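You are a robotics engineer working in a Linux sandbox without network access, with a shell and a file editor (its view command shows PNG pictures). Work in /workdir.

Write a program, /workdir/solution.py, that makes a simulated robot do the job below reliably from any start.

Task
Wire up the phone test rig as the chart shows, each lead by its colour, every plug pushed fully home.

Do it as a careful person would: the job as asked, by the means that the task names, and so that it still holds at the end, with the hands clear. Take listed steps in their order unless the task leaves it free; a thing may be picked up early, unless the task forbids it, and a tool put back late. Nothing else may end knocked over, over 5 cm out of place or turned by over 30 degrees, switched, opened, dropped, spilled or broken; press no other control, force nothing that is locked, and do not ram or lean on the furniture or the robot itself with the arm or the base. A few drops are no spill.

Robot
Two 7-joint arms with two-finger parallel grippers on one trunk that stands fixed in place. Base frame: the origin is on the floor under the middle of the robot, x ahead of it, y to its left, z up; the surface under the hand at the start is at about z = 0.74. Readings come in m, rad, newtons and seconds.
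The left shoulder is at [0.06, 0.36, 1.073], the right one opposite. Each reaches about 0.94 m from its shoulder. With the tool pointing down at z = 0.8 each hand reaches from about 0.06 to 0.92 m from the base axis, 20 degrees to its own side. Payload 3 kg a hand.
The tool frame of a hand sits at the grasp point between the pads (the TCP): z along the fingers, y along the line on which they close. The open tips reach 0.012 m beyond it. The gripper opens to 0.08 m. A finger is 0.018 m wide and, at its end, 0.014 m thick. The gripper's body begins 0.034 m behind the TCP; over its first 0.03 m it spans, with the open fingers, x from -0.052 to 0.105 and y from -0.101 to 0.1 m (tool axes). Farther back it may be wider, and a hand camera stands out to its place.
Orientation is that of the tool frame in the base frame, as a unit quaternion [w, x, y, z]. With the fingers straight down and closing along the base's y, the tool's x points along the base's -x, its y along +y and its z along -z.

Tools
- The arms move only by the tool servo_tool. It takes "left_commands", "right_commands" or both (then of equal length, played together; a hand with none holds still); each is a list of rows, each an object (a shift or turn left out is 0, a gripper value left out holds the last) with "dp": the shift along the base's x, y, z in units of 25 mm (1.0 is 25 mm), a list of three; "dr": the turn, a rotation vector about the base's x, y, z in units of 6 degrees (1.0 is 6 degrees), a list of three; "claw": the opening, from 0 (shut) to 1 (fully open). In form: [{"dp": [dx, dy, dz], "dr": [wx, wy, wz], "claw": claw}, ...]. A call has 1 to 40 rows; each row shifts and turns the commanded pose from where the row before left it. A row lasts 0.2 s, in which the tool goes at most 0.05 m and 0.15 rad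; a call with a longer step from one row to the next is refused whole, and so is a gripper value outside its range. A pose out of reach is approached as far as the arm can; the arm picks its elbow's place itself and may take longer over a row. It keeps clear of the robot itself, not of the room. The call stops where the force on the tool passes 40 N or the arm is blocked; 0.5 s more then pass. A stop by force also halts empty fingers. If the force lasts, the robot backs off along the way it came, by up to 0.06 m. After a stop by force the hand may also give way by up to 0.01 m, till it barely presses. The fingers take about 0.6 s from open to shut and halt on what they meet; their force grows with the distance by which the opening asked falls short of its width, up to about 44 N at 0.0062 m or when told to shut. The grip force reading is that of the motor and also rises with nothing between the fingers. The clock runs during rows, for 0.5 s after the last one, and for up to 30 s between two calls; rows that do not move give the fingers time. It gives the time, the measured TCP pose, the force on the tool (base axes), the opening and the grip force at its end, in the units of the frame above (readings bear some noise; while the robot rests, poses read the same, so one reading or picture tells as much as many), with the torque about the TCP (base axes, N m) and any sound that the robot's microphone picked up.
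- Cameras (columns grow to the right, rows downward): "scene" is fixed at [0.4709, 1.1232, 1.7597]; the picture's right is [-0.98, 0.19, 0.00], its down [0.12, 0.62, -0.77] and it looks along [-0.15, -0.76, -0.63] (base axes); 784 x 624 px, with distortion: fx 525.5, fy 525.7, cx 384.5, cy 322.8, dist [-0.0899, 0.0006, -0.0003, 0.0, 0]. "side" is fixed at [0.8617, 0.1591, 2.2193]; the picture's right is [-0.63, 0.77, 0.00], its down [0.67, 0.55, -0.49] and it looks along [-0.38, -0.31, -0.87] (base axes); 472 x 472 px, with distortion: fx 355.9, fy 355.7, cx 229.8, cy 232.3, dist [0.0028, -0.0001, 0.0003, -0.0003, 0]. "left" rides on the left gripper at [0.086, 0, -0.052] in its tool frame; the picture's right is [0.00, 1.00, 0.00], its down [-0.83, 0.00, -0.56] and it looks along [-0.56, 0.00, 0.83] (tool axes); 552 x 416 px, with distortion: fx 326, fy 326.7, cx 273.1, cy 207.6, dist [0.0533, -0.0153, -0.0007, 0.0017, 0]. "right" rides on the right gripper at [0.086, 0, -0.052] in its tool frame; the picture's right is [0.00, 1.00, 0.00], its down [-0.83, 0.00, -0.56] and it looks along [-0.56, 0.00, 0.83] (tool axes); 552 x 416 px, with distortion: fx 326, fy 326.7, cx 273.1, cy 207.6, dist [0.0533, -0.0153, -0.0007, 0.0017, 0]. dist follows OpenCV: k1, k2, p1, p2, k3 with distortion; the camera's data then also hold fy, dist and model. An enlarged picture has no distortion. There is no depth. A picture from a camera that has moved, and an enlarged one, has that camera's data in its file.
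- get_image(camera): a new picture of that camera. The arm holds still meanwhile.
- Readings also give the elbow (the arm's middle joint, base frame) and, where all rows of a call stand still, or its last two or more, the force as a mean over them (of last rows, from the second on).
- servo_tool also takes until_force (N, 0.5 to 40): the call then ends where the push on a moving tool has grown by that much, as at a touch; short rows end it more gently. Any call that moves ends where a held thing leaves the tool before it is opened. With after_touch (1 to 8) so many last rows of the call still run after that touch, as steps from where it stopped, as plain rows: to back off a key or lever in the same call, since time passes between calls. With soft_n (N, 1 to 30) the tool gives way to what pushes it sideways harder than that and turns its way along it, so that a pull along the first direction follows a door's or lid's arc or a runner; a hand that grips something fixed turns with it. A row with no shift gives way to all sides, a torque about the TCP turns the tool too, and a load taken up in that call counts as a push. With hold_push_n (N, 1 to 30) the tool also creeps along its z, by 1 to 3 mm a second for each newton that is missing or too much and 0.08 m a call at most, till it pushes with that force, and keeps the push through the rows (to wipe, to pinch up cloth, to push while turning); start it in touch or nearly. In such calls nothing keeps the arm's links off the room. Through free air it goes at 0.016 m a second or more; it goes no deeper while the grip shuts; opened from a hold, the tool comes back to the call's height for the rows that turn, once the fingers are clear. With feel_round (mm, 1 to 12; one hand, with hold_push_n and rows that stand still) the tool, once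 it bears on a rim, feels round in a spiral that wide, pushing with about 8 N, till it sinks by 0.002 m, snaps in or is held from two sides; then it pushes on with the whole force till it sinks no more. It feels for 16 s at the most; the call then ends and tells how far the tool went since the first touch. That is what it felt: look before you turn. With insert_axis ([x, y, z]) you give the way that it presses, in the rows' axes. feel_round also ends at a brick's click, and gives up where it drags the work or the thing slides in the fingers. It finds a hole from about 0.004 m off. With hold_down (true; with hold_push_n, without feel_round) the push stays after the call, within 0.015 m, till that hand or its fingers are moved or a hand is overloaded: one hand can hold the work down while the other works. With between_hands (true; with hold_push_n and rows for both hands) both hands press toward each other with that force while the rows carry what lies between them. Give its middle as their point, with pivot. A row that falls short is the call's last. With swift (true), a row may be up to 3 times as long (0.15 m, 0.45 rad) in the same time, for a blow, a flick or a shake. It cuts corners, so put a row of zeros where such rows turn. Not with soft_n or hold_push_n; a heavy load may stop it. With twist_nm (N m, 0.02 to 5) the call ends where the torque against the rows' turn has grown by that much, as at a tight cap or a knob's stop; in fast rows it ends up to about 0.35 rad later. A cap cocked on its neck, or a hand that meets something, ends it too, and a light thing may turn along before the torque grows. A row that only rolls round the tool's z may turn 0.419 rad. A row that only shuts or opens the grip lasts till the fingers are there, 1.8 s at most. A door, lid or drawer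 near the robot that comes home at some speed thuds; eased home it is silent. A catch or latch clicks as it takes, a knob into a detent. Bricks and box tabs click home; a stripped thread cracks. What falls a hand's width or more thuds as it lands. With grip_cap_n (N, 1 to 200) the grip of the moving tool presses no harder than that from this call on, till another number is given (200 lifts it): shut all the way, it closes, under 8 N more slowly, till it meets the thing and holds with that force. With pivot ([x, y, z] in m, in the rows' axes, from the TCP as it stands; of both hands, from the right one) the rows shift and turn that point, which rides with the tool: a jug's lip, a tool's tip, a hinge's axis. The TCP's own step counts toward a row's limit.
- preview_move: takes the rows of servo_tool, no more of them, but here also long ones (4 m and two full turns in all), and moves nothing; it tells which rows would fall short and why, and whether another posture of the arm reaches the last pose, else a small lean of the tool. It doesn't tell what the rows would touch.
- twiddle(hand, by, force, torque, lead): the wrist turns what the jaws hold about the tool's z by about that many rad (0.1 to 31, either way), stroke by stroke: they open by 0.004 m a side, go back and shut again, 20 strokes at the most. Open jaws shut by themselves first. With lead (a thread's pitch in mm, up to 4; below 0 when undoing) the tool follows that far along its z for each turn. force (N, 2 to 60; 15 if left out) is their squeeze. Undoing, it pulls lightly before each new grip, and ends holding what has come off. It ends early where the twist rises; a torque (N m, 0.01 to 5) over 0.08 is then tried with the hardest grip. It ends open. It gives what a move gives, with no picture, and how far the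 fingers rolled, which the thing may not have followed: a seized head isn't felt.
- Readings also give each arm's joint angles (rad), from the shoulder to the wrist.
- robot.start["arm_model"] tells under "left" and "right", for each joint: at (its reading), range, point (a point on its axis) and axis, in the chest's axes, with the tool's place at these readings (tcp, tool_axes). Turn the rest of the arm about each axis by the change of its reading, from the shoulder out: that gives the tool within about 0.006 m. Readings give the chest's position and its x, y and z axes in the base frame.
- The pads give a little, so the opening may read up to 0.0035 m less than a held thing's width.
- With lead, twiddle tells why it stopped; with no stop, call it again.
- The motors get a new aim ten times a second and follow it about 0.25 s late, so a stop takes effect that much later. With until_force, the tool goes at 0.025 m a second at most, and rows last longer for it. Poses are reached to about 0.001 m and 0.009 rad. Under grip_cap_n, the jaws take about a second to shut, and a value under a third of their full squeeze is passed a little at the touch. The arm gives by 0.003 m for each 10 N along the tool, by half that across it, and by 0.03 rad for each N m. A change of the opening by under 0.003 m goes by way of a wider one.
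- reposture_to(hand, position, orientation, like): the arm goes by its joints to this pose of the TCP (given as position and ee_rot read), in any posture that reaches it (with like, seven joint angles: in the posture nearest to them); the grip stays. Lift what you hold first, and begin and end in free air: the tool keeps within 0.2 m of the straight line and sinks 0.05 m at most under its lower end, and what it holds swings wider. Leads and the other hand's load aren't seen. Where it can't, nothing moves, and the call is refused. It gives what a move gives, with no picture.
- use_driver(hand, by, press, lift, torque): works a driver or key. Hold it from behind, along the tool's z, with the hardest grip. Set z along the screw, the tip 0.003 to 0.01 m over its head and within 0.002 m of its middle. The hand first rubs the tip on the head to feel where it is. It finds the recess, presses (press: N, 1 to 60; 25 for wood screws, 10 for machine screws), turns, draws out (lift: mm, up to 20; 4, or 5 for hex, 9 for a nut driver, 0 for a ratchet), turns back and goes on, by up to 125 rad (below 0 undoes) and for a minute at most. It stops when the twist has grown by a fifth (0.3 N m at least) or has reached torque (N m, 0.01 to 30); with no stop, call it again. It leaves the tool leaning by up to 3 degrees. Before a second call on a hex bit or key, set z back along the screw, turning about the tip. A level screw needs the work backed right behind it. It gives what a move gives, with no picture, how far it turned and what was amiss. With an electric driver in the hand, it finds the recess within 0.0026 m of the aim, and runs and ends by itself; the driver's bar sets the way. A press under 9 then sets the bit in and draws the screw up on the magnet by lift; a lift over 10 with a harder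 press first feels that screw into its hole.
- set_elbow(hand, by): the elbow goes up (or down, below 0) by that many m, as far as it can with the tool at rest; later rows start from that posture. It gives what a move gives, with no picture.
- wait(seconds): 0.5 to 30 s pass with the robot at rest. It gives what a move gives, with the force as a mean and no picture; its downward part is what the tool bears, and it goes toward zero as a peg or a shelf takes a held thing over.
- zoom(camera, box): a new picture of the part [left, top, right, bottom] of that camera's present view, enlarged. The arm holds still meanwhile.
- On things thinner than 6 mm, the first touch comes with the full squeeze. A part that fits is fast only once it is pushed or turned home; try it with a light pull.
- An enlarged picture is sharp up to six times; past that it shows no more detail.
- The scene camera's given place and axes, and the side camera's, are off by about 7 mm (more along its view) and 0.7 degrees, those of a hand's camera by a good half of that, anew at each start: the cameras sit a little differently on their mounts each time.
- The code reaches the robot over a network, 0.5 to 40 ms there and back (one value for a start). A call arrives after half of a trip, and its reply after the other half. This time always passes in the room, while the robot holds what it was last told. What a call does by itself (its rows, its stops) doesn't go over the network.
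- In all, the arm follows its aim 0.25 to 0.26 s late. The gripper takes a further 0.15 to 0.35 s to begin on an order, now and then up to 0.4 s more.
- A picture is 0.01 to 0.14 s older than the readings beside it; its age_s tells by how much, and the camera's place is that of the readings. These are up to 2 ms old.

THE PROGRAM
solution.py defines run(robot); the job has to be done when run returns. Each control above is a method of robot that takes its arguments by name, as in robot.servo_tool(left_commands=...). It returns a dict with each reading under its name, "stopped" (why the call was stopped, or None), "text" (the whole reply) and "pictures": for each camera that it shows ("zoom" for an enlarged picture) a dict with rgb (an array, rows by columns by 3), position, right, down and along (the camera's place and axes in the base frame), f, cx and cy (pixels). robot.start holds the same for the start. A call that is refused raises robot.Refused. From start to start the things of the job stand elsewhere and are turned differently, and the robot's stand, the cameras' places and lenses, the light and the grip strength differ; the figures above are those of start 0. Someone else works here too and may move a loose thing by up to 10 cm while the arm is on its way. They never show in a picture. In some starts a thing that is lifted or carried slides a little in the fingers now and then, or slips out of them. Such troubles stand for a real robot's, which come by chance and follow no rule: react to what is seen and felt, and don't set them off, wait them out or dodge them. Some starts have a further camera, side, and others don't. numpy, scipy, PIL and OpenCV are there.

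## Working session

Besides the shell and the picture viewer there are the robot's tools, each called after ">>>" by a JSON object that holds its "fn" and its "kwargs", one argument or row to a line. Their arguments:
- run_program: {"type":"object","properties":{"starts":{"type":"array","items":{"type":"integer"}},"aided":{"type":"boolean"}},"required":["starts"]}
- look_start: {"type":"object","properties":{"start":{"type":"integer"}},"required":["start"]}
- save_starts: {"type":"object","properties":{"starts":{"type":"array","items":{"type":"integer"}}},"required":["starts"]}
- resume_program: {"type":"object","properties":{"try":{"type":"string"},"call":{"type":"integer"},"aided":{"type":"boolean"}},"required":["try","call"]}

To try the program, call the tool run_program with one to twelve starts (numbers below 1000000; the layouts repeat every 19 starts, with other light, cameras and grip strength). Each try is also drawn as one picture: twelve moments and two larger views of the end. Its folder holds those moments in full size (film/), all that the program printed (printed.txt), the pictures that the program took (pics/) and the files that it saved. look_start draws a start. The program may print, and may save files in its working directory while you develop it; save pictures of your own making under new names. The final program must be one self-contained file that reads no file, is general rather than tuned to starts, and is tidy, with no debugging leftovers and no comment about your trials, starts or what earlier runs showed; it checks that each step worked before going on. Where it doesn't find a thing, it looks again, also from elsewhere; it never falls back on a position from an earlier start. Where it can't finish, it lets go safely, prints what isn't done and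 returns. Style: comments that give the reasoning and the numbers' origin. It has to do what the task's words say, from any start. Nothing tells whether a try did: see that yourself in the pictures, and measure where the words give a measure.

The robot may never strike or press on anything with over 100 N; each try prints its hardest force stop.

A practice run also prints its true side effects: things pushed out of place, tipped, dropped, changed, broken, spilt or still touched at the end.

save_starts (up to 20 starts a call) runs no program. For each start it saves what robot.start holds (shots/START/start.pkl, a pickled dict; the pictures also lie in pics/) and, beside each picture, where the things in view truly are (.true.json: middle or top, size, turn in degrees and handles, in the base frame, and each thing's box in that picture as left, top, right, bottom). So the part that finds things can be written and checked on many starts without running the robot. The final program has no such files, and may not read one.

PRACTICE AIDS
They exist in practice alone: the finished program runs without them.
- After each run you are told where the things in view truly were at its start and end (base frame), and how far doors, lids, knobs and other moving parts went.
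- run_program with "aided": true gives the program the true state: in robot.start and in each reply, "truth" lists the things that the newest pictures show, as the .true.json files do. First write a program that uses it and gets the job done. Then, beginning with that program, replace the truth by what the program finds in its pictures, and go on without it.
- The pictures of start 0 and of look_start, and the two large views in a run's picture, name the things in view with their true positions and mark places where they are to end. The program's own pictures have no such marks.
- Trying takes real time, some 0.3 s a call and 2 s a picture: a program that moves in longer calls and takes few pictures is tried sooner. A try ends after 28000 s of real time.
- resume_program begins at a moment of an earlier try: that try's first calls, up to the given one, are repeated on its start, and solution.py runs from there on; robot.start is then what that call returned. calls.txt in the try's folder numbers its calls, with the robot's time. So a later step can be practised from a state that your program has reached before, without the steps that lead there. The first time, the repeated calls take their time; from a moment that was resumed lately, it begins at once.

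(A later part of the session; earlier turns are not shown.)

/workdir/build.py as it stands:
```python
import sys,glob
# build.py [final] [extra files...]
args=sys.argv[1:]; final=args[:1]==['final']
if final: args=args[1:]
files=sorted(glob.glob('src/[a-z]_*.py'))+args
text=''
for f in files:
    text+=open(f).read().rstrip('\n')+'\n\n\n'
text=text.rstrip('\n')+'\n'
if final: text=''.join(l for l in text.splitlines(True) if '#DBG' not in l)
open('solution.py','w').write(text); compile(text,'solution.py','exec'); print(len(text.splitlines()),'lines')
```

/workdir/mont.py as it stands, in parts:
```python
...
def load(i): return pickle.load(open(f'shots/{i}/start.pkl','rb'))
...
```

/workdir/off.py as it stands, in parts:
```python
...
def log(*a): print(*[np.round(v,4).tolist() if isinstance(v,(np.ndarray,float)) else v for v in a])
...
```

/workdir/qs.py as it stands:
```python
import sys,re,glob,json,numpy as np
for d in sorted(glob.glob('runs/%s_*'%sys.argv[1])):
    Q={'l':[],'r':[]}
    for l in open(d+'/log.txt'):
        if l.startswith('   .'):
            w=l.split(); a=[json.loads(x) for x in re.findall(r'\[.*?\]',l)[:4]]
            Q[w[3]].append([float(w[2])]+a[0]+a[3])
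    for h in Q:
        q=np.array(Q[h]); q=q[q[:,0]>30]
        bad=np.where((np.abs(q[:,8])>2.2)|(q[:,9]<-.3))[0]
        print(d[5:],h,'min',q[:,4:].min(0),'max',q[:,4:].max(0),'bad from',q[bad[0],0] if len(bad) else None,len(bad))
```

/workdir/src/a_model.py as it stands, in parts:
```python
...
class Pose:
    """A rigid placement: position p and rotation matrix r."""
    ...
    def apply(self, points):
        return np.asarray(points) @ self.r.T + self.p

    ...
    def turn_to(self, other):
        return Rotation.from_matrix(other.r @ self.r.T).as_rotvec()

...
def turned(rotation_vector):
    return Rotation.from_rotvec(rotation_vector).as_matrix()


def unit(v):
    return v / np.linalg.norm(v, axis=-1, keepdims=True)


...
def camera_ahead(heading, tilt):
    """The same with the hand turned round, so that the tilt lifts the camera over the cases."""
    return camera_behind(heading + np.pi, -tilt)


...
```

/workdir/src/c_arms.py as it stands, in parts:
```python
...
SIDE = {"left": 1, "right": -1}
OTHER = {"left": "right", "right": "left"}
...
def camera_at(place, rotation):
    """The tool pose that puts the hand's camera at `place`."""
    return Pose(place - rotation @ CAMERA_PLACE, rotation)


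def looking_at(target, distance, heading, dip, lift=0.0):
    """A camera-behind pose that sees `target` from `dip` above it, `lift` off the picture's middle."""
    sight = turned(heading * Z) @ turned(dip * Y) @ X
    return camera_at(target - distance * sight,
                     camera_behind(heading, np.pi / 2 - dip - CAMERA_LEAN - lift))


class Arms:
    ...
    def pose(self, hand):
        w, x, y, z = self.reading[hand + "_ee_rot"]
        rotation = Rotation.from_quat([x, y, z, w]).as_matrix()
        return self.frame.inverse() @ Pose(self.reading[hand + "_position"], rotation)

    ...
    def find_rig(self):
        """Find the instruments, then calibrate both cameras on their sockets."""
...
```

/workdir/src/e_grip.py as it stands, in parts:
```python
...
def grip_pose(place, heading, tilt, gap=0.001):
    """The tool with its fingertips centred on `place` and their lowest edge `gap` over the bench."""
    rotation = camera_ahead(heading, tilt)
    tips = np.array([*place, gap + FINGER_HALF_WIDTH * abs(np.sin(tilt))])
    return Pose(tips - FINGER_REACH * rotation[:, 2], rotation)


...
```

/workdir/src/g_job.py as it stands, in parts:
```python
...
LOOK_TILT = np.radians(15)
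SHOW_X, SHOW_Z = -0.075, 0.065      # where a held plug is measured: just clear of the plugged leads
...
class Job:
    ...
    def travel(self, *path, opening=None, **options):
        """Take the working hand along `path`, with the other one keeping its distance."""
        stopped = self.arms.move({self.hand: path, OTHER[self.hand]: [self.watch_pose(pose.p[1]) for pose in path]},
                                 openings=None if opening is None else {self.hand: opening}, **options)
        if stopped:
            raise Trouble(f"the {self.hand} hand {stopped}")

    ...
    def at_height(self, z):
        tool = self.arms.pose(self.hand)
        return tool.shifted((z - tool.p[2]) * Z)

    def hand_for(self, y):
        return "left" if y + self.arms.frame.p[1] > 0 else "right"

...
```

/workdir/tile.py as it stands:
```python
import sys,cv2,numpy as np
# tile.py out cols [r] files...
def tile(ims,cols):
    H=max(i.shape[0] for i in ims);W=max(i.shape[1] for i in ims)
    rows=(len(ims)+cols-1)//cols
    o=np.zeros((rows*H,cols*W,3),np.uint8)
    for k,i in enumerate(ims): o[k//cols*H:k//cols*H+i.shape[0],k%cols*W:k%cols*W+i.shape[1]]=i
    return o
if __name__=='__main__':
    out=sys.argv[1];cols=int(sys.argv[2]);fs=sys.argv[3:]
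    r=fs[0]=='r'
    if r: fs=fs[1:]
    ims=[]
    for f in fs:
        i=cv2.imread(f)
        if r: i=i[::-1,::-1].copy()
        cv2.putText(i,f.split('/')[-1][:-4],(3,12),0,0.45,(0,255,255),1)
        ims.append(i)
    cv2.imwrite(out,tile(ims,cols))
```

```bash
cd /workdir && python3 - <<'E'
import pickle,glob,numpy as np
s=pickle.load(open('shots/0/start.pkl','rb'))
am=s['arm_model']
for h in am:
    print(h, type(am[h]))
    if isinstance(am[h],dict):
        for k,v in am[h].items(): print(' ',k,v)
E
cat off.py | head -60
```

```text
left <class 'dict'>
  at [0.17977, -0.05882, 0.0918, 2.13035, 0.00611, 1.06989, 0.26826]
  range [[-2.86234, 2.86234], [-1.72788, 1.72788], [-2.86234, 2.86234], [0.10472, 3.03687], [-2.86234, 2.86234], [-0.57596, 3.12414], [-3.64774, 2.07694]]
  point [[0.06, 0.36, 0.0], [0.06, 0.36, 0.0], [0.0417, 0.3633, 0.3155], [0.1211, 0.3412, 0.3203], [0.4839, 0.2409, 0.2082], [0.4839, 0.2409, 0.2082], [0.5687, 0.2176, 0.1012]]
  axis [[0.0, 0.0, -1.0], [0.1788, 0.9839, 0.0], [0.0578, -0.0105, -0.9983], [0.2681, 0.9634, 0.0054], [-0.8457, 0.2326, 0.4804], [0.2652, 0.9642, 0.0], [0.0001, -0.0001, 1.0]]
  slides [False, False, False, False, False, False, False]
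  tcp [0.5687, 0.2176, 0.0012]
  tool_axes [[-1.0, 0.0002, 0.0001], [0.0002, 1.0, 0.0001], [-0.0001, 0.0001, -1.0]]
right <class 'dict'>
  at [0.15429, -0.14853, 0.09111, 2.12756, 0.01466, 1.16187, 0.23876]
  range [[-2.86234, 2.86234], [-1.72788, 1.72788], [-2.86234, 2.86234], [0.10472, 3.03687], [-2.86234, 2.86234], [-0.57596, 3.12414], [-3.64774, 2.07694]]
  point [[0.06, -0.36, 0.0], [0.06, -0.36, 0.0], [0.0138, -0.3672, 0.3125], [0.0929, -0.3473, 0.3247], [0.4669, -0.2551, 0.2477], [0.4669, -0.2551, 0.2477], [0.5524, -0.2343, 0.1407]]
  axis [[0.0, 0.0, 1.0], [-0.1537, 0.9881, 0.0], [-0.1462, -0.0227, 0.989], [-0.242, 0.9702, -0.0135], [0.8916, 0.2168, -0.3976], [-0.2363, 0.9717, 0.0], [0.0, 0.0, -1.0]]
  slides [False, False, False, False, False, False, False]
  tcp [0.5524, -0.2343, 0.0407]
  tool_axes [[-1.0, 0.0001, 0.0], [0.0001, 1.0, 0.0], [0.0, 0.0, -1.0]]
# offline helpers
import glob,json,re,sys
for f in sorted(glob.glob('/workdir/src/[a-z]_*.py')): exec(compile(open(f).read(),f,'exec'))
def log(*a): print(*[np.round(v,4).tolist() if isinstance(v,(np.ndarray,float)) else v for v in a])
from dev import loadpic,save
from tile import tile
def pv(v): return Pose(v[:3],turned(v[3:6]))
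def views(run):
    run=glob.glob(f'/workdir/runs/{run}')[0]
    L=[l for l in open(run+'/log.txt') if l.startswith(('VIEW','SHOT'))]
    fs=[f for f in sorted(glob.glob(run+'/pics/*.png'),key=lambda f:int(f.split('/')[-1].split('_')[0])) if not f.split('/')[-1].startswith('000')]
    if not any(l.startswith('SHOT') for l in L): fs=fs[10:]
    out=[]
    for l,f in zip(L,fs):
        if l.startswith('SHOT'): continue
        a,b=[np.array(json.loads(x)) for x in re.findall(r'\[.*?\]',l)[:2]]
        out.append(Lazy(f,l.split()[2],a,b,l))
    return out
class Lazy:
    def __init__(s,f,hand,a,b,l): s.f,s.hand,s.a,s.b,s.l=f,hand,a,b,l; s.name=f.split('/')[-1][:-4]; s.tag=l.strip().split(']')[-1].strip()
    def get(s):
        v=View(loadpic(s.f),pv(s.a),s.a[6:9]); v.name=s.name; v.hand=s.hand; v.other=pv(s.b[:6]); v.tool=pv(s.b[6:]); return v
def u8(x): return np.clip(x,0,255).astype(np.uint8)
KIND_OF=dict(black=['banana'],red=['banana'],yellow=['banana'],green=['banana'],blue=['uart'],pink=['audio'],white=['usb-a','usb-c'],purple=['usb-a','usb-c'],orange=['barrel'])
def draw(m,found,sc=1):
    im=cv2.resize(u8(m.rgb*np.where(m.seen,1,.4)[...,None]),None,fx=sc,fy=sc,interpolation=cv2.INTER_CUBIC)
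    for p in found:
        w=KINDS[p.kind].width/2; t=.014+KINDS[p.kind].tip
        q=placed([*p.place,p.heading],np.array([[-.014,-w],[.014,-w],[.014,0],[t,0],[.014,0],[.014,w],[-.014,w]]))[0]
        px=topx(m,q,sc)
        cv2.polylines(im,[(px*8).astype(np.int32)],True,(0,255,255),1,cv2.LINE_AA,3)
        cv2.putText(im,'%d'%(p.score*100),tuple(int(v) for v in px[0]+[0,12]),0,.4,(255,255,0),1)
    return im
def topx(m,q,sc=1): return (((m.corner-q)/m.step+.5)*sc-.5)[...,::-1]
```

```bash
cd /workdir && grep -h FRAME runs/0{08,09,10}_*/log.txt | head -0; for d in runs/0{08,09,10}_*; do echo $d $(grep FRAME $d/log.txt); done; ls shots/0 shots/0/pics; python3 - <<'E'
import json,glob
for s in range(19):
    fs=glob.glob(f'/workdir/shots/{s}/pics/*scene*.true.json')
    t=json.load(open(fs[0]))
    if s==0: print(str(t)[:1500])
E
```

```text
runs/008_start1 FRAME [0.7625, 0.4435, 0.7414] -0.0004 0.0907
runs/008_start11 FRAME [0.7134, 0.2938, 0.7407] -0.0004 0.1372
runs/008_start3 FRAME [0.6637, 0.2942, 0.7405] -0.0022 0.1071
runs/008_start4 FRAME [0.6126, 0.244, 0.7412] -0.0004 0.1228
runs/008_start7 FRAME [0.663, 0.4449, 0.7408] 0.0006 0.1918
runs/008_start8 FRAME [0.663, 0.3931, 0.7411] -0.0004 0.1083
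runs/009_start0 FRAME [0.7123, 0.342, 0.7399] 0.001 0.1037
runs/009_start10 FRAME [0.7634, 0.2949, 0.7393] -0.0006 0.1087
runs/009_start2 FRAME [0.7118, 0.2938, 0.7398] 0.001 0.0745
runs/009_start5 FRAME [0.663, 0.3934, 0.7405] 0.0008 0.087
runs/009_start6 FRAME [0.6605, 0.3438, 0.7396] 0.0037 0.1447
runs/009_start9 FRAME [0.7629, 0.3431, 0.7401] -0.0007 0.0641
runs/010_start1 FRAME [0.7624, 0.4436, 0.7403] 0.0003 0.0909
runs/010_start10 FRAME [0.7632, 0.2948, 0.7399] -0.0002 0.0786
runs/010_start2 FRAME [0.712, 0.2942, 0.74] 0.0007 0.0772
runs/010_start3 FRAME [0.6634, 0.294, 0.7394] -0.0019 0.1457
runs/010_start6 FRAME [0.6632, 0.3438, 0.74] 0.0017 0.1527
runs/010_start9 FRAME [0.7631, 0.3431, 0.7402] -0.0009 0.068
shots/0:
pics
start.pkl

shots/0/pics:
000_left.json
000_left.png
000_left.true.json
000_right.json
000_right.png
000_right.true.json
000_scene.json
000_scene.png
000_scene.true.json
000_side.json
000_side.png
000_side.true.json
{'time_s': 0.0, 'things': [{'name': 'black test lead', 'centre': [0.514, 0.303, 0.743], 'corners': [[0.611, 0.32, 0.745], [0.599, 0.36, 0.745], [0.432, 0.288, 0.742], [0.445, 0.259, 0.743]], 'top_z': 0.746, 'box': [259, 417, 332, 461]}, {'name': 'black plug', 'centre': [0.621, 0.37, 0.745], 'size': [0.011, 0.011, 0.053], 'yaw': -66.0, 'tilt': 90, 'foot_top_z': [0.74, 0.751], 'box': [243, 460, 265, 472]}, {'name': 'black plug', 'centre': [0.633, 0.329, 0.745], 'size': [0.011, 0.011, 0.053], 'yaw': -66.0, 'tilt': 90, 'foot_top_z': [0.74, 0.751], 'box': [238, 446, 259, 458]}, {'name': 'red test lead', 'centre': [0.504, 0.247, 0.744], 'corners': [[0.605, 0.244, 0.746], [0.597, 0.284, 0.745], [0.418, 0.248, 0.748], [0.422, 0.22, 0.745]], 'top_z': 0.748, 'box': [261, 405, 337, 436]}, {'name': 'red plug', 'centre': [0.621, 0.289, 0.745], 'size':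 [0.011, 0.011, 0.053], 'yaw': -79.0, 'tilt': 90, 'foot_top_z': [0.74, 0.751], 'box': [243, 434, 265, 442]}, {'name': 'red plug', 'centre': [0.629, 0.248, 0.745], 'size': [0.011, 0.011, 0.053], 'yaw': -81.0, 'tilt': 90, 'foot_top_z': [0.74, 0.751], 'box': [240, 422, 261, 429]}, {'name': 'yellow test lead', 'centre': [0.53, 0.177, 0.743], 'corners': [[0.629, 0.187, 0.745], [0.447, 0.192, 0.742], [0.445, 0.165, 0.742], [0.627, 0.154, 0.747]], 'top_z': 0.747, 'box': [250, 389, 324, 409]}, {'name': 'yellow plug', 'centre': [0.653, 0.183, 0.745], 'size': [0.011, 0.011, 0.053], 'yaw': -101.0, 'tilt': 90, 'foot_top_z': [0.74, 0.751], 'box': [230, 40
```

```bash
cd /workdir && grep -n "HUB 2 purple" runs/010_*/log.txt | grep -- "-5.5"; python3 qs.py 010; python3 qs.py 009; cat sh.py
```

```text
runs/010_start6/log.txt:1835:CHECK HUB 2 purple 0.75 [-5.5, -1.3, 4.9]
010_start1 l min [-1.3  0.2  0.4  1.3 -1.6 -0.1 -3.2] max [ 0.1  1.   1.1  2.7 -0.1  0.9 -1. ] bad from None 0
010_start1 r min [-0.8  0.3  0.   0.4 -1.4 -0.  -3.1] max [ 0.6  1.4  0.9  2.5  0.2  1.  -0.9] bad from None 0
010_start10 l min [-1.   0.3 -0.6  0.3 -1.7  0.1 -3.2] max [ 1.   1.5  1.   2.5  1.2  1.2 -1. ] bad from None 0
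010_start10 r min [-1.1  0.1 -0.3  1.4 -1.4  0.  -3.3] max [ 0.3  1.   1.1  2.7  0.5  0.8 -0.9] bad from None 0
010_start2 l min [-1.1  0.3  0.5  0.9 -2.1  0.1 -3. ] max [ 0.4  1.3  1.3  2.6 -0.1  1.  -0.7] bad from None 0
010_start2 r min [-1.1  0.1 -0.3  1.6 -1.3 -0.3 -3.5] max [ 0.7  0.8  1.   2.8  0.9  0.8 -1.1] bad from None 0
010_start3 l min [-1.6  0.2  0.7  1.2 -2.1  0.  -2.4] max [ 0.4  1.2  1.5  2.7 -0.1  0.9 -0.4] bad from None 0
010_start3 r min [-2.9 -1.1 -0.8  1.3 -2.9 -0.6 -3.4] max [0.9 0.6 2.9 3.  1.1 0.8 0.8] bad from 417.0 572
010_start6 l min [-1.7  0.  -0.8  0.5 -2.9 -0.6 -3.3] max [0.8 1.4 1.6 2.9 0.3 0.9 0.2] bad from 334.8 23
010_start6 r min [-2.9 -1.1 -0.6  1.3 -2.9 -0.6 -3.7] max [0.9 0.7 2.9 3.  1.5 0.9 1. ] bad from 626.3 479
010_start9 l min [-1.2  0.2  0.2  0.4 -1.7 -0.  -3.2] max [ 0.6  1.4  1.1  2.6  0.2  1.1 -0.9] bad from None 0
010_start9 r min [-1.   0.2  0.   1.1 -1.6  0.  -3.5] max [ 0.4  1.   1.   2.7  0.5  0.9 -1. ] bad from None 0
009_start0 l min [-1.4  0.4  0.6  1.5 -1.7  0.3 -2.8] max [ 0.2  1.1  1.3  2.5 -0.3  0.8 -0.6] bad from None 0
009_start0 r min [-0.9  0.1 -0.2  1.6 -1.1 -0.1 -3.3] max [ 0.6  0.9  0.9  2.7  0.9  0.7 -1.2] bad from None 0
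009_start10 l min [-0.9  0.4  0.3  0.7 -1.4  0.3 -2.6] max [ 0.6  1.3  1.1  2.5 -0.   0.9 -0.8] bad from None 0
009_start10 r min [-0.6  0.2 -0.2  1.5 -0.8  0.1 -3.4] max [ 0.3  1.   0.7  2.4  0.7  0.8 -1.3] bad from None 0
009_start2 l min [-1.2  0.3  0.6  1.3 -1.6  0.2 -2.9] max [ 0.3  1.   1.3  2.6 -0.2  0.8 -0.6] bad from None 0
009_start2 r min [-1.1  0.1 -0.4  1.8 -1.4 -0.1 -3.7] max [ 0.6  0.8  1.   2.8  0.9  0.8 -1. ] bad from None 0
009_start5 l min [-1.8  0.5  0.9  1.8 -1.9  0.3 -2.6] max [-0.1  1.   1.6  2.7 -0.5  0.9 -0.4] bad from None 0
009_start5 r min [-0.6 -0.  -1.1  1.6 -1.5 -0.2 -3.6] max [ 1.3  0.9  0.9  2.9  1.   0.7 -1. ] bad from None 0
009_start6 l min [-1.8  0.1  0.5  1.7 -2.2  0.1 -2.9] max [ 0.   1.1  1.7  2.8 -0.3  0.8 -0.3] bad from None 0
009_start6 r min [-0.9 -0.  -0.6  1.8 -1.4 -0.3 -3.7] max [ 0.9  0.8  1.   2.8  1.   0.7 -1. ] bad from None 0
009_start9 l min [-1.   0.4  0.4  1.2 -1.4  0.3 -3.1] max [ 0.4  1.1  1.1  2.4  0.   0.8 -0.8] bad from None 0
009_start9 r min [-0.8  0.3  0.   1.5 -1.2  0.  -3.5] max [ 0.4  1.   0.8  2.6  0.6  0.7 -1.1] bad from None 0
from off import *
# sh.py run_start:t[:t...] ... : the last overview (or close map with c) before each time, with the logged plans drawn
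ims=[]
for spec in sys.argv[1:]:
  run,*ts=spec.split(':')
  L=open(f'runs/{run}/log.txt').read().splitlines()
  V=views(run); idx=[i for i,l in enumerate(L) if l.startswith('VIEW')]
  T=[];t=0
  for l in L:
      if l.startswith('   .'): t=float(l.split()[2])
      T.append(t)
  for tt in ts:
    kind='close' if tt.endswith('c') else 'side' if tt.endswith('s') else 'over'; tt=float(tt.rstrip('cs'))
    c=[(i,v) for i,v in zip(idx,V) if v.tag.startswith(kind)]
    i,l=([x for x in c if T[x[0]]>=tt] or c[-1:])[0]
    v=l.get()
    if kind=='side':
        im=cv2.resize(u8(v.rgb*1.15),(400,300),interpolation=cv2.INTER_AREA)
    else:
        cy=v.pose.p[1]; s=0.001; x0=0.02; 
        if kind=='close': cen=np.array(l.tag.split()[1:3],float); s=0.0004; x0=cen[0]+0.06; cy=cen[1]
        im=u8(v.sample(v.rgb,grid([x0,cy+200*s,0.005],-s*X,-s*Y,300,400),cv2.BORDER_CONSTANT)*1.15)
        px=lambda p:(int((cy-p[1])/s+200),int((x0-p[0])/s))
        for j in range(i+1,len(L)):
            if L[j].startswith('====='): break
            if L[j].startswith('PULL'):
                a,b=[json.loads(x) for x in re.findall(r'\[.*?\]',L[j])]
                cv2.arrowedLine(im,px(a),px(b),(255,0,255),1,tipLength=.1); cv2.circle(im,px(a),4,(255,0,255),1)
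            if L[j].startswith('CLOSE'):
                cv2.circle(im,px(json.loads(re.findall(r'\[.*?\]',L[j])[0])),3,(0,255,255),1)
    cv2.putText(im,'%s t%d'%(run[4:],T[i]),(2,296),0,.45,(255,255,0),1); ims.append(im)
save('v/a.png',tile(ims,min(4,len(ims))))
```

```bash
cd /workdir && cat > kin.py <<'E'
from off import *
import pickle
AM=pickle.load(open('/workdir/shots/0/start.pkl','rb'))['arm_model']
def fk(hand,q):
    m=AM[hand]; T=Pose([0,0,1.0729]); pts=[]
    for a,p,ax,qi in zip(m['at'],m['point'],m['axis'],q):
        pts.append(T.apply(p))
        R=turned(unit(np.array(ax))*(qi-a)); T=T@Pose(np.array(p)-R@np.array(p),R)
    return T@Pose(m['tcp'],np.array(m['tool_axes']).T),np.array(pts)
def swivel(hand,q):
    T,p=fk(hand,q); s,e,w=p[0],p[3],p[5]; a=unit(w-s); up=unit(Z-a*a[2]); out=np.cross(up,a)*SIDE[hand]
    return np.degrees(np.arctan2((e-s)@out,(e-s)@up))
def ik(hand,T,sw,q0=(0,.5,.5,2.2,-.8,.6,-2.2)):
    def r(q):
        F,_=fk(hand,q); return np.r_[(F.p-T.p)*5,F.turn_to(T),np.radians(swivel(hand,q)-sw)]
    rg=np.array(AM[hand]['range']); f=least_squares(r,q0,bounds=(rg[:,0],rg[:,1]))
    return f.x,f.cost
if __name__=='__main__':
    for run in ('010_start3','010_start2'):
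      S={'l':[],'r':[]}
      for l in open(f'runs/{run}/log.txt'):
        if l.startswith('   .'):
            w=l.split(); a=[json.loads(x) for x in re.findall(r'\[.*?\]',l)[:4]]
            if float(w[2])<440: S[w[3]].append((float(w[2]),a[0],a[3],swivel('left' if w[3]=='l' else 'right',a[3])))
      for t,p,q,s in S['r'][::max(1,len(S['r'])//28)]: print(run,round(t),np.round(p,2),q,round(s))
E
python3 kin.py
```

```text
010_start3 4 [-0.2  -0.62  0.22] [0.0, -0.3, 0.0, 2.9, -0.1, 0.2, 0.2] 0
010_start3 8 [-0.04 -0.62  0.13] [0.6, 0.5, -0.5, 2.0, 0.3, 0.9, -0.2] -13
010_start3 12 [-0.06 -0.57  0.15] [1.3, 0.5, -1.0, 2.4, 0.5, 0.3, 0.5] -24
010_start3 23 [-0.12 -0.5   0.19] [0.8, 0.0, -0.5, 2.5, -0.2, 0.3, -2.7] 0
010_start3 50 [-0.07 -0.24  0.14] [0.9, 0.6, -0.3, 1.9, 1.1, 0.7, -1.8] -10
010_start3 56 [-0.07 -0.23  0.14] [0.9, 0.6, -0.3, 1.9, 1.1, 0.7, -1.8] -10
010_start3 69 [-0.08 -0.24  0.15] [0.9, 0.6, -0.3, 1.9, 1.1, 0.7, -1.8] -10
010_start3 88 [-0.08 -0.3   0.14] [0.8, 0.5, -0.3, 2.0, 1.1, 0.7, -1.9] -8
010_start3 104 [-0.08 -0.31  0.14] [0.8, 0.5, -0.3, 2.0, 1.1, 0.7, -1.9] -8
010_start3 121 [-0.08 -0.41  0.15] [0.7, 0.4, -0.3, 2.1, 1.1, 0.7, -2.0] -7
010_start3 127 [-0.08 -0.37  0.15] [0.7, 0.4, -0.3, 2.1, 1.1, 0.7, -2.0] -7
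010_start3 141 [-0.07 -0.35  0.14] [0.7, 0.4, -0.3, 2.1, 1.1, 0.7, -2.0] -7
010_start3 174 [-0.07 -0.44  0.14] [0.6, 0.4, -0.3, 2.2, 1.0, 0.7, -2.1] -7
010_start3 189 [-0.08 -0.5   0.14] [0.5, 0.3, -0.4, 2.2, 1.0, 0.8, -2.2] -7
010_start3 211 [-0.08 -0.46  0.14] [0.6, 0.3, -0.3, 2.2, 1.0, 0.8, -2.1] -5
010_start3 217 [-0.07 -0.5   0.14] [0.5, 0.3, -0.4, 2.2, 1.0, 0.8, -2.2] -7
010_start3 234 [-0.07 -0.53  0.15] [0.5, 0.3, -0.4, 2.2, 1.0, 0.8, -2.2] -7
010_start3 263 [-0.07 -0.43  0.14] [0.6, 0.3, -0.3, 2.2, 1.0, 0.7, -2.1] -5
010_start3 279 [-0.08 -0.39  0.15] [0.6, 0.4, -0.2, 2.1, 1.0, 0.7, -2.0] -4
010_start3 297 [-0.08 -0.29  0.15] [0.7, 0.5, -0.2, 2.0, 1.0, 0.6, -1.8] -5
010_start3 304 [-0.07 -0.49  0.15] [0.5, 0.3, -0.3, 2.2, 1.0, 0.8, -2.1] -5
010_start3 312 [-0.08 -0.37  0.15] [0.6, 0.4, -0.2, 2.1, 1.0, 0.7, -2.0] -4
010_start3 332 [-0.07 -0.46  0.15] [0.5, 0.3, -0.2, 2.2, 1.0, 0.7, -2.1] -3
010_start3 348 [-0.08 -0.29  0.15] [0.7, 0.5, -0.1, 2.0, 1.0, 0.6, -1.8] -3
010_start3 355 [-0.07 -0.49  0.14] [0.5, 0.3, -0.3, 2.2, 1.0, 0.8, -2.1] -5
010_start3 362 [-0.08 -0.31  0.14] [0.6, 0.4, -0.1, 2.0, 1.0, 0.6, -1.8] -2
010_start3 385 [-0.08 -0.2   0.14] [0.8, 0.6, -0.1, 1.8, 0.9, 0.6, -1.6] -3
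010_start3 405 [-0.12 -0.65  0.19] [0.4, -0.0, -0.4, 2.6, -0.0, 0.3, -3.1] 0
010_start3 412 [-0.16 -0.65  0.09] [-0.3, 0.2, 0.2, 2.8, -0.3, -0.2, -3.2] 2
010_start3 415 [-0.16 -0.65  0.06] [-0.2, 0.4, 0.1, 2.7, -0.2, -0.3, -3.2] 2
010_start3 418 [-0.16 -0.65  0.02] [-0.1, 0.5, 0.1, 2.7, -0.2, -0.4, -3.3] 3
010_start3 421 [-0.16 -0.65  0.02] [-0.1, 0.5, 0.1, 2.7, -0.2, -0.4, -3.3] 3
010_start3 434 [-0.08 -0.77  0.08] [-0.6, 0.4, 0.2, 2.4, -0.5, -0.1, -3.0] 5
010_start2 3 [-0.2  -0.62  0.22] [0.0, -0.2, 0.1, 2.8, -0.1, 0.2, 0.1] -1
010_start2 9 [-0.08 -0.62  0.14] [0.3, 0.3, -0.2, 2.4, 0.3, 0.0, -0.2] -3
010_start2 22 [-0.12 -0.5   0.19] [0.4, 0.2, -0.2, 2.4, -0.1, 0.4, -2.7] -2
010_start2 49 [-0.08 -0.3   0.15] [0.5, 0.5, 0.0, 1.9, 0.8, 0.6, -1.7] 0
010_start2 66 [-0.07 -0.31  0.14] [0.4, 0.5, 0.0, 1.9, 0.8, 0.6, -1.8] 0
010_start2 88 [-0.08 -0.24  0.14] [0.5, 0.6, 0.0, 1.7, 0.8, 0.6, -1.6] 0
010_start2 131 [-0.08 -0.41  0.14] [0.3, 0.5, 0.0, 2.0, 0.9, 0.7, -1.9] 0
010_start2 149 [-0.08 -0.35  0.14] [0.4, 0.5, 0.0, 1.9, 0.9, 0.7, -1.8] 0
010_start2 171 [-0.08 -0.41  0.15] [0.3, 0.5, -0.0, 2.0, 0.9, 0.7, -1.9] 0
010_start2 189 [-0.08 -0.5   0.14] [0.2, 0.4, -0.1, 2.1, 0.8, 0.8, -2.0] -2
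010_start2 216 [-0.12 -0.35  0.1 ] [0.6, 0.5, -0.1, 2.1, -0.3, 0.3, -2.4] -3
010_start2 222 [-0.06 -0.35  0.02] [0.7, 0.8, -0.2, 1.9, -0.3, 0.2, -2.2] -8
010_start2 230 [-0.08 -0.37  0.08] [0.6, 0.6, -0.2, 2.1, -0.3, 0.2, -2.4] -7
010_start2 237 [-0.04 -0.37  0.05] [0.5, 0.7, -0.1, 1.9, -0.3, 0.2, -2.4] -4
010_start2 245 [-0.03 -0.37  0.09] [0.5, 0.6, -0.1, 1.9, -0.3, 0.3, -2.4] -3
010_start2 256 [-0.07 -0.4   0.09] [0.4, 0.6, -0.0, 2.0, -0.3, 0.3, -2.5] 0
010_start2 261 [-0.07 -0.4   0.02] [0.5, 0.7, -0.1, 2.0, -0.3, 0.2, -2.4] -4
010_start2 267 [-0.11 -0.4   0.02] [0.3, 0.7, 0.1, 2.0, -0.1, 0.5, -2.6] 4
010_start2 274 [-0.12 -0.4   0.09] [0.3, 0.5, 0.1, 2.1, -0.1, 0.6, -2.6] 3
010_start2 281 [-0.05 -0.41  0.09] [0.3, 0.6, 0.0, 2.1, -0.4, 0.2, -2.5] 0
010_start2 286 [-0.05 -0.41  0.02] [0.4, 0.7, -0.0, 2.0, -0.5, 0.1, -2.4] 0
010_start2 298 [-0.08 -0.52  0.1 ] [0.2, 0.4, -0.1, 2.3, -0.5, 0.1, -2.5] -2
010_start2 309 [-0.02 -0.52  0.05] [0.2, 0.7, -0.0, 2.0, -0.4, 0.2, -2.5] 0
010_start2 317 [-0.07 -0.5   0.14] [-0.2, 0.4, 0.4, 2.1, 0.7, 0.7, -1.9] 9
010_start2 344 [-0.07 -0.39  0.14] [-0.0, 0.5, 0.4, 2.0, 0.6, 0.6, -1.7] 11
010_start2 369 [-0.08 -0.41  0.14] [-0.1, 0.5, 0.4, 2.0, 0.6, 0.6, -1.8] 11
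010_start2 380 [-0.08 -0.41  0.15] [-0.1, 0.5, 0.4, 2.0, 0.6, 0.6, -1.8] 11
010_start2 391 [-0.08 -0.41  0.14] [-0.1, 0.5, 0.4, 2.0, 0.6, 0.6, -1.8] 11
010_start2 402 [-0.07 -0.18  0.14] [0.3, 0.8, 0.4, 1.6, 0.4, 0.5, -1.3] 16
010_start2 420 [-0.07 -0.2   0.14] [0.3, 0.7, 0.3, 1.7, 0.5, 0.5, -1.4] 11
```

```bash
cd /workdir && cat > k2.py <<'E'
from kin import *
rg=np.array(AM['right']['range'])
def poses(y):
    yield 'over',camera_at(np.array([-0.05,y,0.26]),camera_ahead(0,np.radians(15)))
    yield 'overback',camera_at(np.array([-0.15,y,0.26]),camera_ahead(0,np.radians(15)))
    yield 'close-.22',camera_at(np.array([-0.22,y,0.17]),camera_ahead(0,np.radians(15)))
    yield 'g-.26 t0',grip_pose((-.26,y),0,0)
    yield 'g-.2 t10',grip_pose((-.2,y),0,np.radians(10))
    yield 'g-.2 t20',grip_pose((-.2,y),0,np.radians(20))
    yield 'g-.08 t20',grip_pose((-.08,y),0,np.radians(20))
    yield 'g-.06 t35',grip_pose((-.06,y),0,np.radians(35))
    yield 'g-.1 t20 h40',grip_pose((-.1,y),.7,np.radians(20))
    yield 'g-.1 t20 h-70',grip_pose((-.1,y),-1.2,np.radians(20))
    yield 'watch',looking_at(np.array([SHOW_X, y+.25, SHOW_Z]), 0.31, np.pi / 2, *np.radians([15, 10]))
for face,y0,y in ((.6126,.244,-.75),(.6126,.244,-.6),(.6126,.244,-.3),(.7626,.294,-.85)):
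    F=Pose([face,y0,.74]); print('face',face,'base y',y0+y)
    for n,T in poses(y):
        out=''
        for sw in (0,30,55):
            q,c=ik('right',F@T,sw,(-.5,.6,.8,2.3,-1,.5,-2.4) if sw else (0,.5,0,2.3,0,.5,-2.4))
            out+=' | '+' '.join('%4.1f'%v for v in q)+(' X' if c>1e-5 else '  ')
        print('%-14s'%n+out)
E
python3 k2.py
```

```text
face 0.6126 base y -0.506
over           | -0.2 -0.1 -0.1  2.7  0.2  0.3 -3.6 X | -2.1  0.5  1.6  2.6 -0.9  0.5 -2.8   | -2.1  1.0  1.6  2.6 -1.3  0.9 -2.6  
overback       | -0.3 -0.4 -0.1  3.0  0.1  0.3 -3.6 X | -2.7  0.6  2.0  2.9 -0.9  0.5 -3.0   | -2.5  1.0  1.8  2.9 -1.3  0.8 -2.8  
close-.22      | -0.9  0.1  0.0  2.9 -1.8 -0.2 -2.3   | -2.5  0.5  1.4  3.0 -1.6  0.3 -2.6   | -2.6  0.9  1.4  3.0 -1.7  0.7 -2.7  
g-.26 t0       | -0.7  0.3  0.0  2.8 -0.9 -0.0 -2.9   | -1.7  0.6  0.9  2.7 -1.6  0.5 -2.5   | -2.1  1.0  1.1  2.7 -1.7  0.9 -2.6  
g-.2 t10       | -0.5  0.4  0.0  2.8 -0.4 -0.2 -3.2   | -1.6  0.7  0.8  2.6 -1.8  0.4 -2.3   | -1.9  1.0  1.1  2.6 -1.8  0.7 -2.4  
g-.2 t20       | -0.6  0.5  0.0  2.8 -0.4 -0.5 -3.3   | -1.6  0.7  0.8  2.6 -2.2  0.2 -1.9   | -2.0  1.1  1.0  2.6 -2.1  0.6 -2.3  
g-.08 t20      | -0.5  0.6  0.0  2.5 -0.6 -0.3 -3.0   | -1.3  0.8  0.7  2.3 -1.8  0.3 -2.1   | -1.6  1.1  1.0  2.3 -1.9  0.6 -2.3  
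g-.06 t35      | -0.5  0.7  0.0  2.5 -0.5 -0.6 -3.1 X | -1.2  0.8  0.7  2.2 -2.7  0.2 -1.2   | -1.6  1.2  1.0  2.3 -2.4  0.4 -1.9  
g-.1 t20 h40   | -0.6  0.7  0.0  2.0 -2.3 -0.5 -2.1   | -1.4  0.8  0.7  2.4 -1.1  0.2 -3.6   | -1.7  1.1  1.0  2.4 -1.5  0.5 -3.4  
g-.1 t20 h-70  | -0.4  0.5  0.0  2.4 -1.4  0.3 -0.9   | -1.2  0.7  0.8  2.4 -1.7  0.7 -0.9   | -1.5  1.1  1.1  2.4 -1.9  1.1 -1.0  
watch          | -0.3  0.2 -0.0  2.3  0.7  0.9 -2.4   | -1.5  0.6  1.2  2.3 -0.0  0.8 -1.9   | -1.7  1.0  1.3  2.3 -0.6  0.9 -1.5  
face 0.6126 base y -0.356
over           |  0.0 -0.2  0.0  2.8 -0.0  0.3 -3.1   | -1.9  0.5  1.8  2.7 -1.1  0.5 -2.4   | -1.8  1.0  1.7  2.7 -1.4  0.9 -2.2  
overback       |  0.0 -0.5 -0.0  3.0 -0.0  0.3 -3.1 X | -2.5  0.7  2.2  3.0 -1.1  0.5 -2.4   | -2.2  1.0  1.9  3.0 -1.4  0.9 -2.3  
close-.22      | -0.1 -0.0  0.0  2.8 -2.8 -0.1 -0.5   | -2.1  0.5  1.6  3.0 -1.9  0.4 -1.9 X | -2.1  0.9  1.5  3.0 -1.8  0.8 -2.1 X
g-.26 t0       | -0.3  0.3  0.0  2.8 -1.4 -0.0 -2.0   | -1.3  0.6  0.9  2.8 -1.7  0.5 -2.0   | -1.7  1.0  1.1  2.8 -1.8  0.9 -2.1  
g-.2 t10       | -0.2  0.4  0.0  2.5 -2.3 -0.0 -1.1   | -1.2  0.6  0.9  2.7 -1.9  0.4 -1.8   | -1.6  1.0  1.1  2.7 -1.9  0.8 -1.9  
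g-.2 t20       |  0.0  0.5  0.0  2.9  0.0 -0.6 -3.1 X | -1.3  0.6  0.9  2.7 -2.3  0.4 -1.4   | -1.6  1.0  1.1  2.8 -2.3  0.8 -1.7  
g-.08 t20      |  0.0  0.5  0.0  2.6  0.0 -0.3 -3.1   | -1.0  0.7  0.8  2.4 -2.0  0.4 -1.7   | -1.4  1.1  1.1  2.4 -2.0  0.7 -1.9  
g-.06 t35      |  0.0  0.6 -0.0  2.6  0.0 -0.6 -3.1 X | -1.0  0.7  0.8  2.4 -2.6  0.4 -1.1   | -1.3  1.1  1.0  2.4 -2.5  0.7 -1.5  
g-.1 t20 h40   | -0.3  0.6  0.0  2.4 -1.4 -0.3 -2.7   | -1.1  0.8  0.7  2.4 -1.7  0.2 -2.7   | -1.4  1.1  1.0  2.4 -1.8  0.5 -2.8  
g-.1 t20 h-70  | -0.0  0.4  0.0  2.4 -1.2  0.3 -0.8   | -0.9  0.7  0.9  2.4 -1.6  0.8 -0.7   | -1.2  1.1  1.2  2.4 -1.8  1.2 -0.7  
watch          | -0.0  0.2 -0.0  2.4  0.8  0.8 -2.3   | -1.3  0.6  1.3  2.5  0.0  0.5 -1.7   | -1.5  1.0  1.4  2.4 -0.7  0.7 -1.2  
face 0.6126 base y -0.055999999999999994
over           |  0.6  0.1 -0.0  2.4 -0.4  0.4 -2.2   | -0.7  0.5  1.4  2.3 -1.1  0.8 -1.7   | -0.8  1.0  1.5  2.3 -1.4  1.1 -1.6  
overback       |  0.7 -0.1  0.0  2.7 -0.4  0.4 -2.0   | -1.0  0.5  1.7  2.6 -1.1  0.8 -1.6   | -0.9  1.0  1.7  2.6 -1.4  1.1 -1.4  
close-.22      |  0.8  0.1  0.0  2.7 -1.0  0.2 -1.4   | -0.6  0.5  1.4  2.7 -1.5  0.7 -1.2   | -0.7  1.0  1.4  2.7 -1.7  1.1 -1.2  
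g-.26 t0       |  0.8  0.4  0.0  2.6  0.0  0.1 -2.3   | -0.3  0.7  0.8  2.5 -1.3  0.5 -1.4   | -0.6  1.1  1.1  2.5 -1.6  0.9 -1.4  
g-.2 t10       |  0.6  0.5  0.0  2.5 -1.0  0.1 -1.6   | -0.3  0.7  0.8  2.4 -1.5  0.6 -1.3   | -0.6  1.1  1.1  2.4 -1.7  0.9 -1.3  
g-.2 t20       |  0.6  0.5  0.0  2.4 -1.6  0.2 -0.9   | -0.2  0.7  0.8  2.4 -1.8  0.6 -1.0   | -0.6  1.1  1.1  2.4 -1.9  1.0 -1.1  
g-.08 t20      |  0.5  0.6  0.0  2.2 -1.3  0.2 -1.4   | -0.2  0.8  0.7  2.1 -1.6  0.6 -1.3   | -0.5  1.1  1.1  2.2 -1.9  0.9 -1.4  
g-.06 t35      |  0.5  0.6  0.0  2.1 -1.9  0.3 -0.7   | -0.2  0.8  0.7  2.1 -2.1  0.7 -1.0   | -0.5  1.1  1.1  2.2 -2.2  1.0 -1.2  
g-.1 t20 h40   |  0.4  0.6  0.0  2.2 -1.4 -0.1 -2.0   | -0.3  0.8  0.7  2.2 -1.7  0.3 -2.0   | -0.6  1.1  1.0  2.2 -1.9  0.7 -2.1  
g-.1 t20 h-70  |  0.7  0.6  0.0  2.1 -0.6  0.6 -0.8   | -0.1  0.8  0.7  2.0 -1.2  1.0 -0.5   | -0.3  1.1  1.1  2.0 -1.5  1.3 -0.4  
watch          |  0.6  0.4 -0.0  2.2  1.0  0.5 -1.9   | -0.4  0.6  1.0  2.3 -0.1  0.3 -1.1   | -0.7  1.1  1.2  2.2 -1.0  0.5 -0.5  
face 0.7626 base y -0.556
over           | -0.3  0.3 -0.0  2.2  0.2  0.4 -3.6   | -1.4  0.6  1.1  2.1 -0.8  0.6 -3.0   | -1.6  1.0  1.4  2.1 -1.2  0.9 -2.8  
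overback       | -0.6  0.1  0.3  2.5  0.1  0.4 -3.6 X | -1.9  0.5  1.4  2.4 -0.8  0.5 -3.0   | -1.9  1.0  1.5  2.4 -1.3  0.9 -2.7  
close-.22      | -0.7  0.2  0.2  2.7  0.1  0.0 -3.6 X | -1.8  0.6  1.1  2.5 -1.3  0.3 -2.7   | -2.0  1.0  1.3  2.5 -1.6  0.7 -2.7  
g-.26 t0       | -0.4  0.5  0.0  2.4  0.0  0.2 -3.6   | -1.3  0.7  0.8  2.3 -1.1  0.6 -2.8   | -1.7  1.1  1.1  2.3 -1.5  0.9 -2.7  
g-.2 t10       | -0.4  0.6  0.0  2.3  0.1  0.1 -3.6 X | -1.3  0.8  0.7  2.2 -1.2  0.4 -2.7   | -1.6  1.1  1.1  2.2 -1.6  0.8 -2.6  
g-.2 t20       | -0.6  0.7  0.0  2.2 -1.3 -0.2 -2.5 X | -1.3  0.8  0.7  2.2 -1.6  0.2 -2.4   | -1.6  1.1  1.0  2.2 -1.8  0.6 -2.5  
g-.08 t20      | -0.3  0.8  0.0  2.0  0.2  0.1 -3.6 X | -1.0  1.0  0.6  1.9 -1.2  0.3 -2.7   | -1.3  1.2  1.0  1.9 -1.6  0.6 -2.6  
g-.06 t35      | -0.5  0.9 -0.0  1.9 -1.1 -0.3 -2.5   | -1.0  1.0  0.6  1.7 -1.9  0.1 -2.1   | -1.3  1.3  0.9  1.8 -1.9  0.4 -2.3  
g-.1 t20 h40   | -0.6  0.8  0.2  2.1 -0.6  0.0 -3.6 X | -1.1  0.9  0.7  2.0 -0.9  0.3 -3.6 X | -1.4  1.2  1.0  1.9 -1.2  0.6 -3.6  
g-.1 t20 h-70  | -0.3  0.7 -0.0  1.9 -0.8  0.4 -1.5   | -0.9  0.9  0.7  1.9 -1.4  0.7 -1.3   | -1.2  1.2  1.0  1.9 -1.7  1.1 -1.3  
watch          | -0.4  0.6 -0.0  1.7  0.6  1.1 -2.2   | -1.0  0.8  0.8  1.7 -0.0  1.0 -1.9   | -1.2  1.1  1.2  1.7 -0.5  1.1 -1.6  
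```

```bash
cd /workdir && cat > x_post.py <<'E'
def run(robot):
    job = Job(robot); arms = job.arms
    arms.find_rig()
    def show(tag, hand):
        r = arms.reading
        print(tag, hand[0], round(r['time'],1), np.round(r[hand+'_joint angles'],1).tolist(), np.round(r[hand+'_elbow'],2).tolist(), 'err', np.round(((arms.frame@arms.pose(hand)).p-arms.aims[hand].p)*1e3,1).tolist(), (r.get('stopped') or '')[:80])
    def rep(hand, pose, like):
        T = arms.frame @ pose
        x,y,z,w = Rotation.from_matrix(T.r).as_quat()
        try:
            arms.reading = robot.reposture_to(hand=hand, position=list(T.p), orientation=[w,x,y,z], like=like)
        except robot.Refused as e:
            print('refused', e); return
        arms.aims[hand] = T
        show('rep', hand)
    over = lambda y: camera_at(np.array([-0.05,y,0.26]), camera_ahead(0, LOOK_TILT))
    show('start','left')
    rep('left', over(-0.02), [-1.5,0.9,1.5,2.5,-1.3,0.8,-2.2])
    print(arms.reading['text'][:600])
    rep('right', over(-0.5), [-1.5,0.9,1.5,2.5,-1.3,0.8,-2.2])
    rng = np.random.default_rng(0)
    for k in range(14):
        y = rng.uniform(-0.8, 0.0); job.hand = job.hand_for(y)
        try:
            job.travel(over(y))
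            job.travel(grip_pose((rng.uniform(-.22,-.08), y), rng.uniform(-.5,.5), np.radians(20), 0.09)); 
            job.travel(job.at_height(0.06))
            show('y %.2f'%y, job.hand); show('     ', OTHER[job.hand])
            job.travel(job.at_height(0.12))
        except Trouble as t: print(t)
    job.hand='right'; job.travel(over(-0.6))
    rep('right', over(-0.6), [2.8,-0.8,-2.6,2.5,2.5,-0.3,0.5])
    rep('right', over(-0.6), [-1.5,0.9,1.5,2.5,-1.3,0.8,-2.2])
    for by in (0.05,-0.05):
        arms.reading = robot.set_elbow(hand='right', by=by); show('elbow %.2f'%by,'right')
E
python3 build.py x_post.py
```

```text
1316 lines
```

>>> {"fn": "run_program", "kwargs": {
  "starts": [4]
}}

```text
start 4: the program ran to its end; ended at 147 s after 78 calls; force stops 0; side effects: none; picture: runs/011_start4/film.png
truly, at the start (base frame, m): black test lead middle [0.334, 0.281, 0.742]; black plug middle [0.455, 0.251, 0.745], turned -114.0 degrees; black plug middle [0.438, 0.213, 0.745], turned -114.0 degrees; red test lead middle [0.435, 0.181, 0.742]; red plug middle [0.561, 0.175, 0.745], turned -108.0 degrees; red plug middle [0.548, 0.135, 0.745], turned -108.0 degrees; yellow test lead middle [0.292, -0.074, 0.741]; yellow plug middle [0.414, -0.045, 0.745], turned -87.0 degrees; yellow plug middle [0.416, -0.087, 0.745], turned -87.0 degrees; green test lead middle [0.449, 0.059, 0.742]; green plug middle [0.571, 0.085, 0.745], turned -88.0 degrees; green plug middle [0.573, 0.043, 0.745], turned -88.0 degrees; blue test lead middle [0.402, -0.157, 0.742]; blue plug middle [0.52, -0.129, 0.746], turned -83.0 degrees; blue plug middle [0.525, -0.17, 0.746], turned -84.0 degrees; pink test lead middle [0.41, -0.224, 0.742]
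truly, at the end (base frame, m): black test lead middle [0.334, 0.281, 0.742]; black plug middle [0.455, 0.251, 0.745], turned -114.0 degrees; black plug middle [0.438, 0.213, 0.745], turned -114.0 degrees; red test lead middle [0.435, 0.181, 0.742]; red plug middle [0.561, 0.175, 0.745], turned -108.0 degrees; red plug middle [0.548, 0.135, 0.745], turned -108.0 degrees; yellow test lead middle [0.292, -0.074, 0.741]; yellow plug middle [0.414, -0.045, 0.745], turned -87.0 degrees; yellow plug middle [0.416, -0.087, 0.745], turned -87.0 degrees; green test lead middle [0.449, 0.059, 0.742]; green plug middle [0.571, 0.085, 0.745], turned -88.0 degrees; green plug middle [0.573, 0.043, 0.745], turned -88.0 degrees; blue test lead middle [0.402, -0.157, 0.742]; blue plug middle [0.52, -0.129, 0.746], turned -83.0 degrees; blue plug middle [0.525, -0.17, 0.746], turned -84.0 degrees; pink test lead middle [0.41, -0.224, 0.742]
r [0.4, -1.1, 1.1] 
y -0.05 l 56.8 [-1.0, 0.9, 1.1, 2.5, -1.8, 0.6, -2.1] [0.26, 0.56, 1.23] err [-0.6, -1.1, -0.8] 
      r 56.8 [-0.7, 1.0, 1.2, 2.2, -1.0, 0.5, -0.5] [0.33, -0.48, 1.21] err [0.0, 0.9, -1.1] 
y -0.11 l 62.6 [-0.7, 0.6, 1.2, 2.6, -1.7, 0.8, -1.0] [0.27, 0.44, 1.31] err [-1.6, -0.6, 1.2] 
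      r 62.6 [-0.9, 1.0, 1.3, 2.3, -1.0, 0.5, -0.6] [0.3, -0.53, 1.21] err [-0.4, -0.1, 0.5] 
y -0.66 r 70.1 [-1.7, 1.1, 1.2, 2.5, -1.9, 0.8, -2.2] [0.11, -0.67, 1.18] err [0.1, 0.6, -1.4] 
      l 70.1 [-0.0, 1.2, 1.1, 1.6, -1.0, 0.6, -0.3] [0.37, 0.3, 1.16] err [0.0, 0.1, -0.4] 
y -0.56 r 75.8 [-1.4, 0.9, 1.3, 2.7, -1.9, 0.9, -1.2] [0.18, -0.61, 1.25] err [-1.1, 0.9, -1.3] 
      l 75.8 [-0.3, 1.1, 1.1, 1.9, -1.0, 0.5, -0.4] [0.36, 0.39, 1.19] err [-0.0, 0.8, -0.3] 
y -0.70 r 82.8 [-1.8, 1.1, 1.2, 2.6, -1.9, 0.7, -2.4] [0.05, -0.67, 1.18] err [0.6, 0.8, -0.1] 
      l 82.8 [0.1, 1.2, 1.1, 1.5, -1.0, 0.6, -0.3] [0.36, 0.26, 1.15] err [-0.4, -0.1, 0.2] 
y -0.31 r 89.8 [-0.8, 1.1, 1.2, 2.5, -1.9, 0.8, -1.8] [0.32, -0.51, 1.2] err [0.8, -1.1, -0.9] 
      l 89.8 [-1.1, 1.1, 1.3, 2.3, -0.9, 0.6, -0.7] [0.27, 0.57, 1.21] err [0.3, 0.2, -0.0] 
y -0.02 l 97.8 [-1.1, 0.9, 1.2, 2.6, -1.9, 0.8, -1.4] [0.25, 0.56, 1.24] err [-2.2, -2.3, -0.2] 
      r 97.8 [-0.7, 1.2, 1.3, 2.1, -1.2, 0.7, -0.3] [0.35, -0.49, 1.15] err [-0.5, -1.0, -0.8] 
y -0.25 r 105.3 [-0.4, 1.0, 1.2, 2.3, -1.6, 1.1, -0.9] [0.35, -0.39, 1.22] err [-1.3, 0.5, 0.1] 
      l 105.3 [-1.3, 1.2, 1.4, 2.4, -1.0, 0.7, -0.8] [0.23, 0.62, 1.18] err [-0.0, -1.0, 0.4] 
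y -0.22 l 113.0 [-0.5, 1.0, 1.2, 2.3, -1.8, 0.9, -1.5] [0.34, 0.44, 1.22] err [-0.9, 0.3, -1.2] 
      r 113.0 [-1.2, 1.3, 1.4, 2.4, -1.2, 0.8, -0.7] [0.23, -0.62, 1.14] err [-0.2, 0.1, -0.2] 
y -0.41 r 120.9 [-1.1, 1.2, 1.2, 2.4, -1.9, 0.9, -2.1] [0.27, -0.59, 1.16] err [-2.1, -0.2, -0.4] 
      l 120.9 [-0.8, 1.2, 1.3, 2.2, -1.2, 0.6, -0.4] [0.33, 0.53, 1.17] err [0.3, 0.3, 0.4] 
y -0.51 r 126.5 [-1.3, 1.1, 1.3, 2.6, -2.0, 1.0, -1.5] [0.21, -0.62, 1.2] err [0.8, 1.0, -0.8] 
      l 126.5 [-0.5, 1.2, 1.3, 2.0, -1.2, 0.6, -0.3] [0.36, 0.44, 1.16] err [-0.1, 0.3, 0.9] 
rep r 137.0 [2.3, -0.3, -2.2, 2.2, 2.6, -0.5, 0.5] [0.2, -0.4, 1.37] err [0.7, -0.8, 0.2] 
rep r 144.8 [-1.8, 0.8, 1.7, 2.7, -1.3, 0.8, -2.3] [0.09, -0.6, 1.29] err [0.3, -0.0, 0.6] 
elbow 0.05 r 145.9 [-1.9, 0.6, 1.7, 2.7, -1.2, 0.6, -2.3] [0.09, -0.55, 1.34] err [0.5, 0.1, 0.7] 
elbow -0.05 r 147.0 [-1.8, 0.8, 1.7, 2.7, -1.3, 0.8, -2.3] [0.08, -0.6, 1.29] err [0.2, -0.1, 0.2]
```

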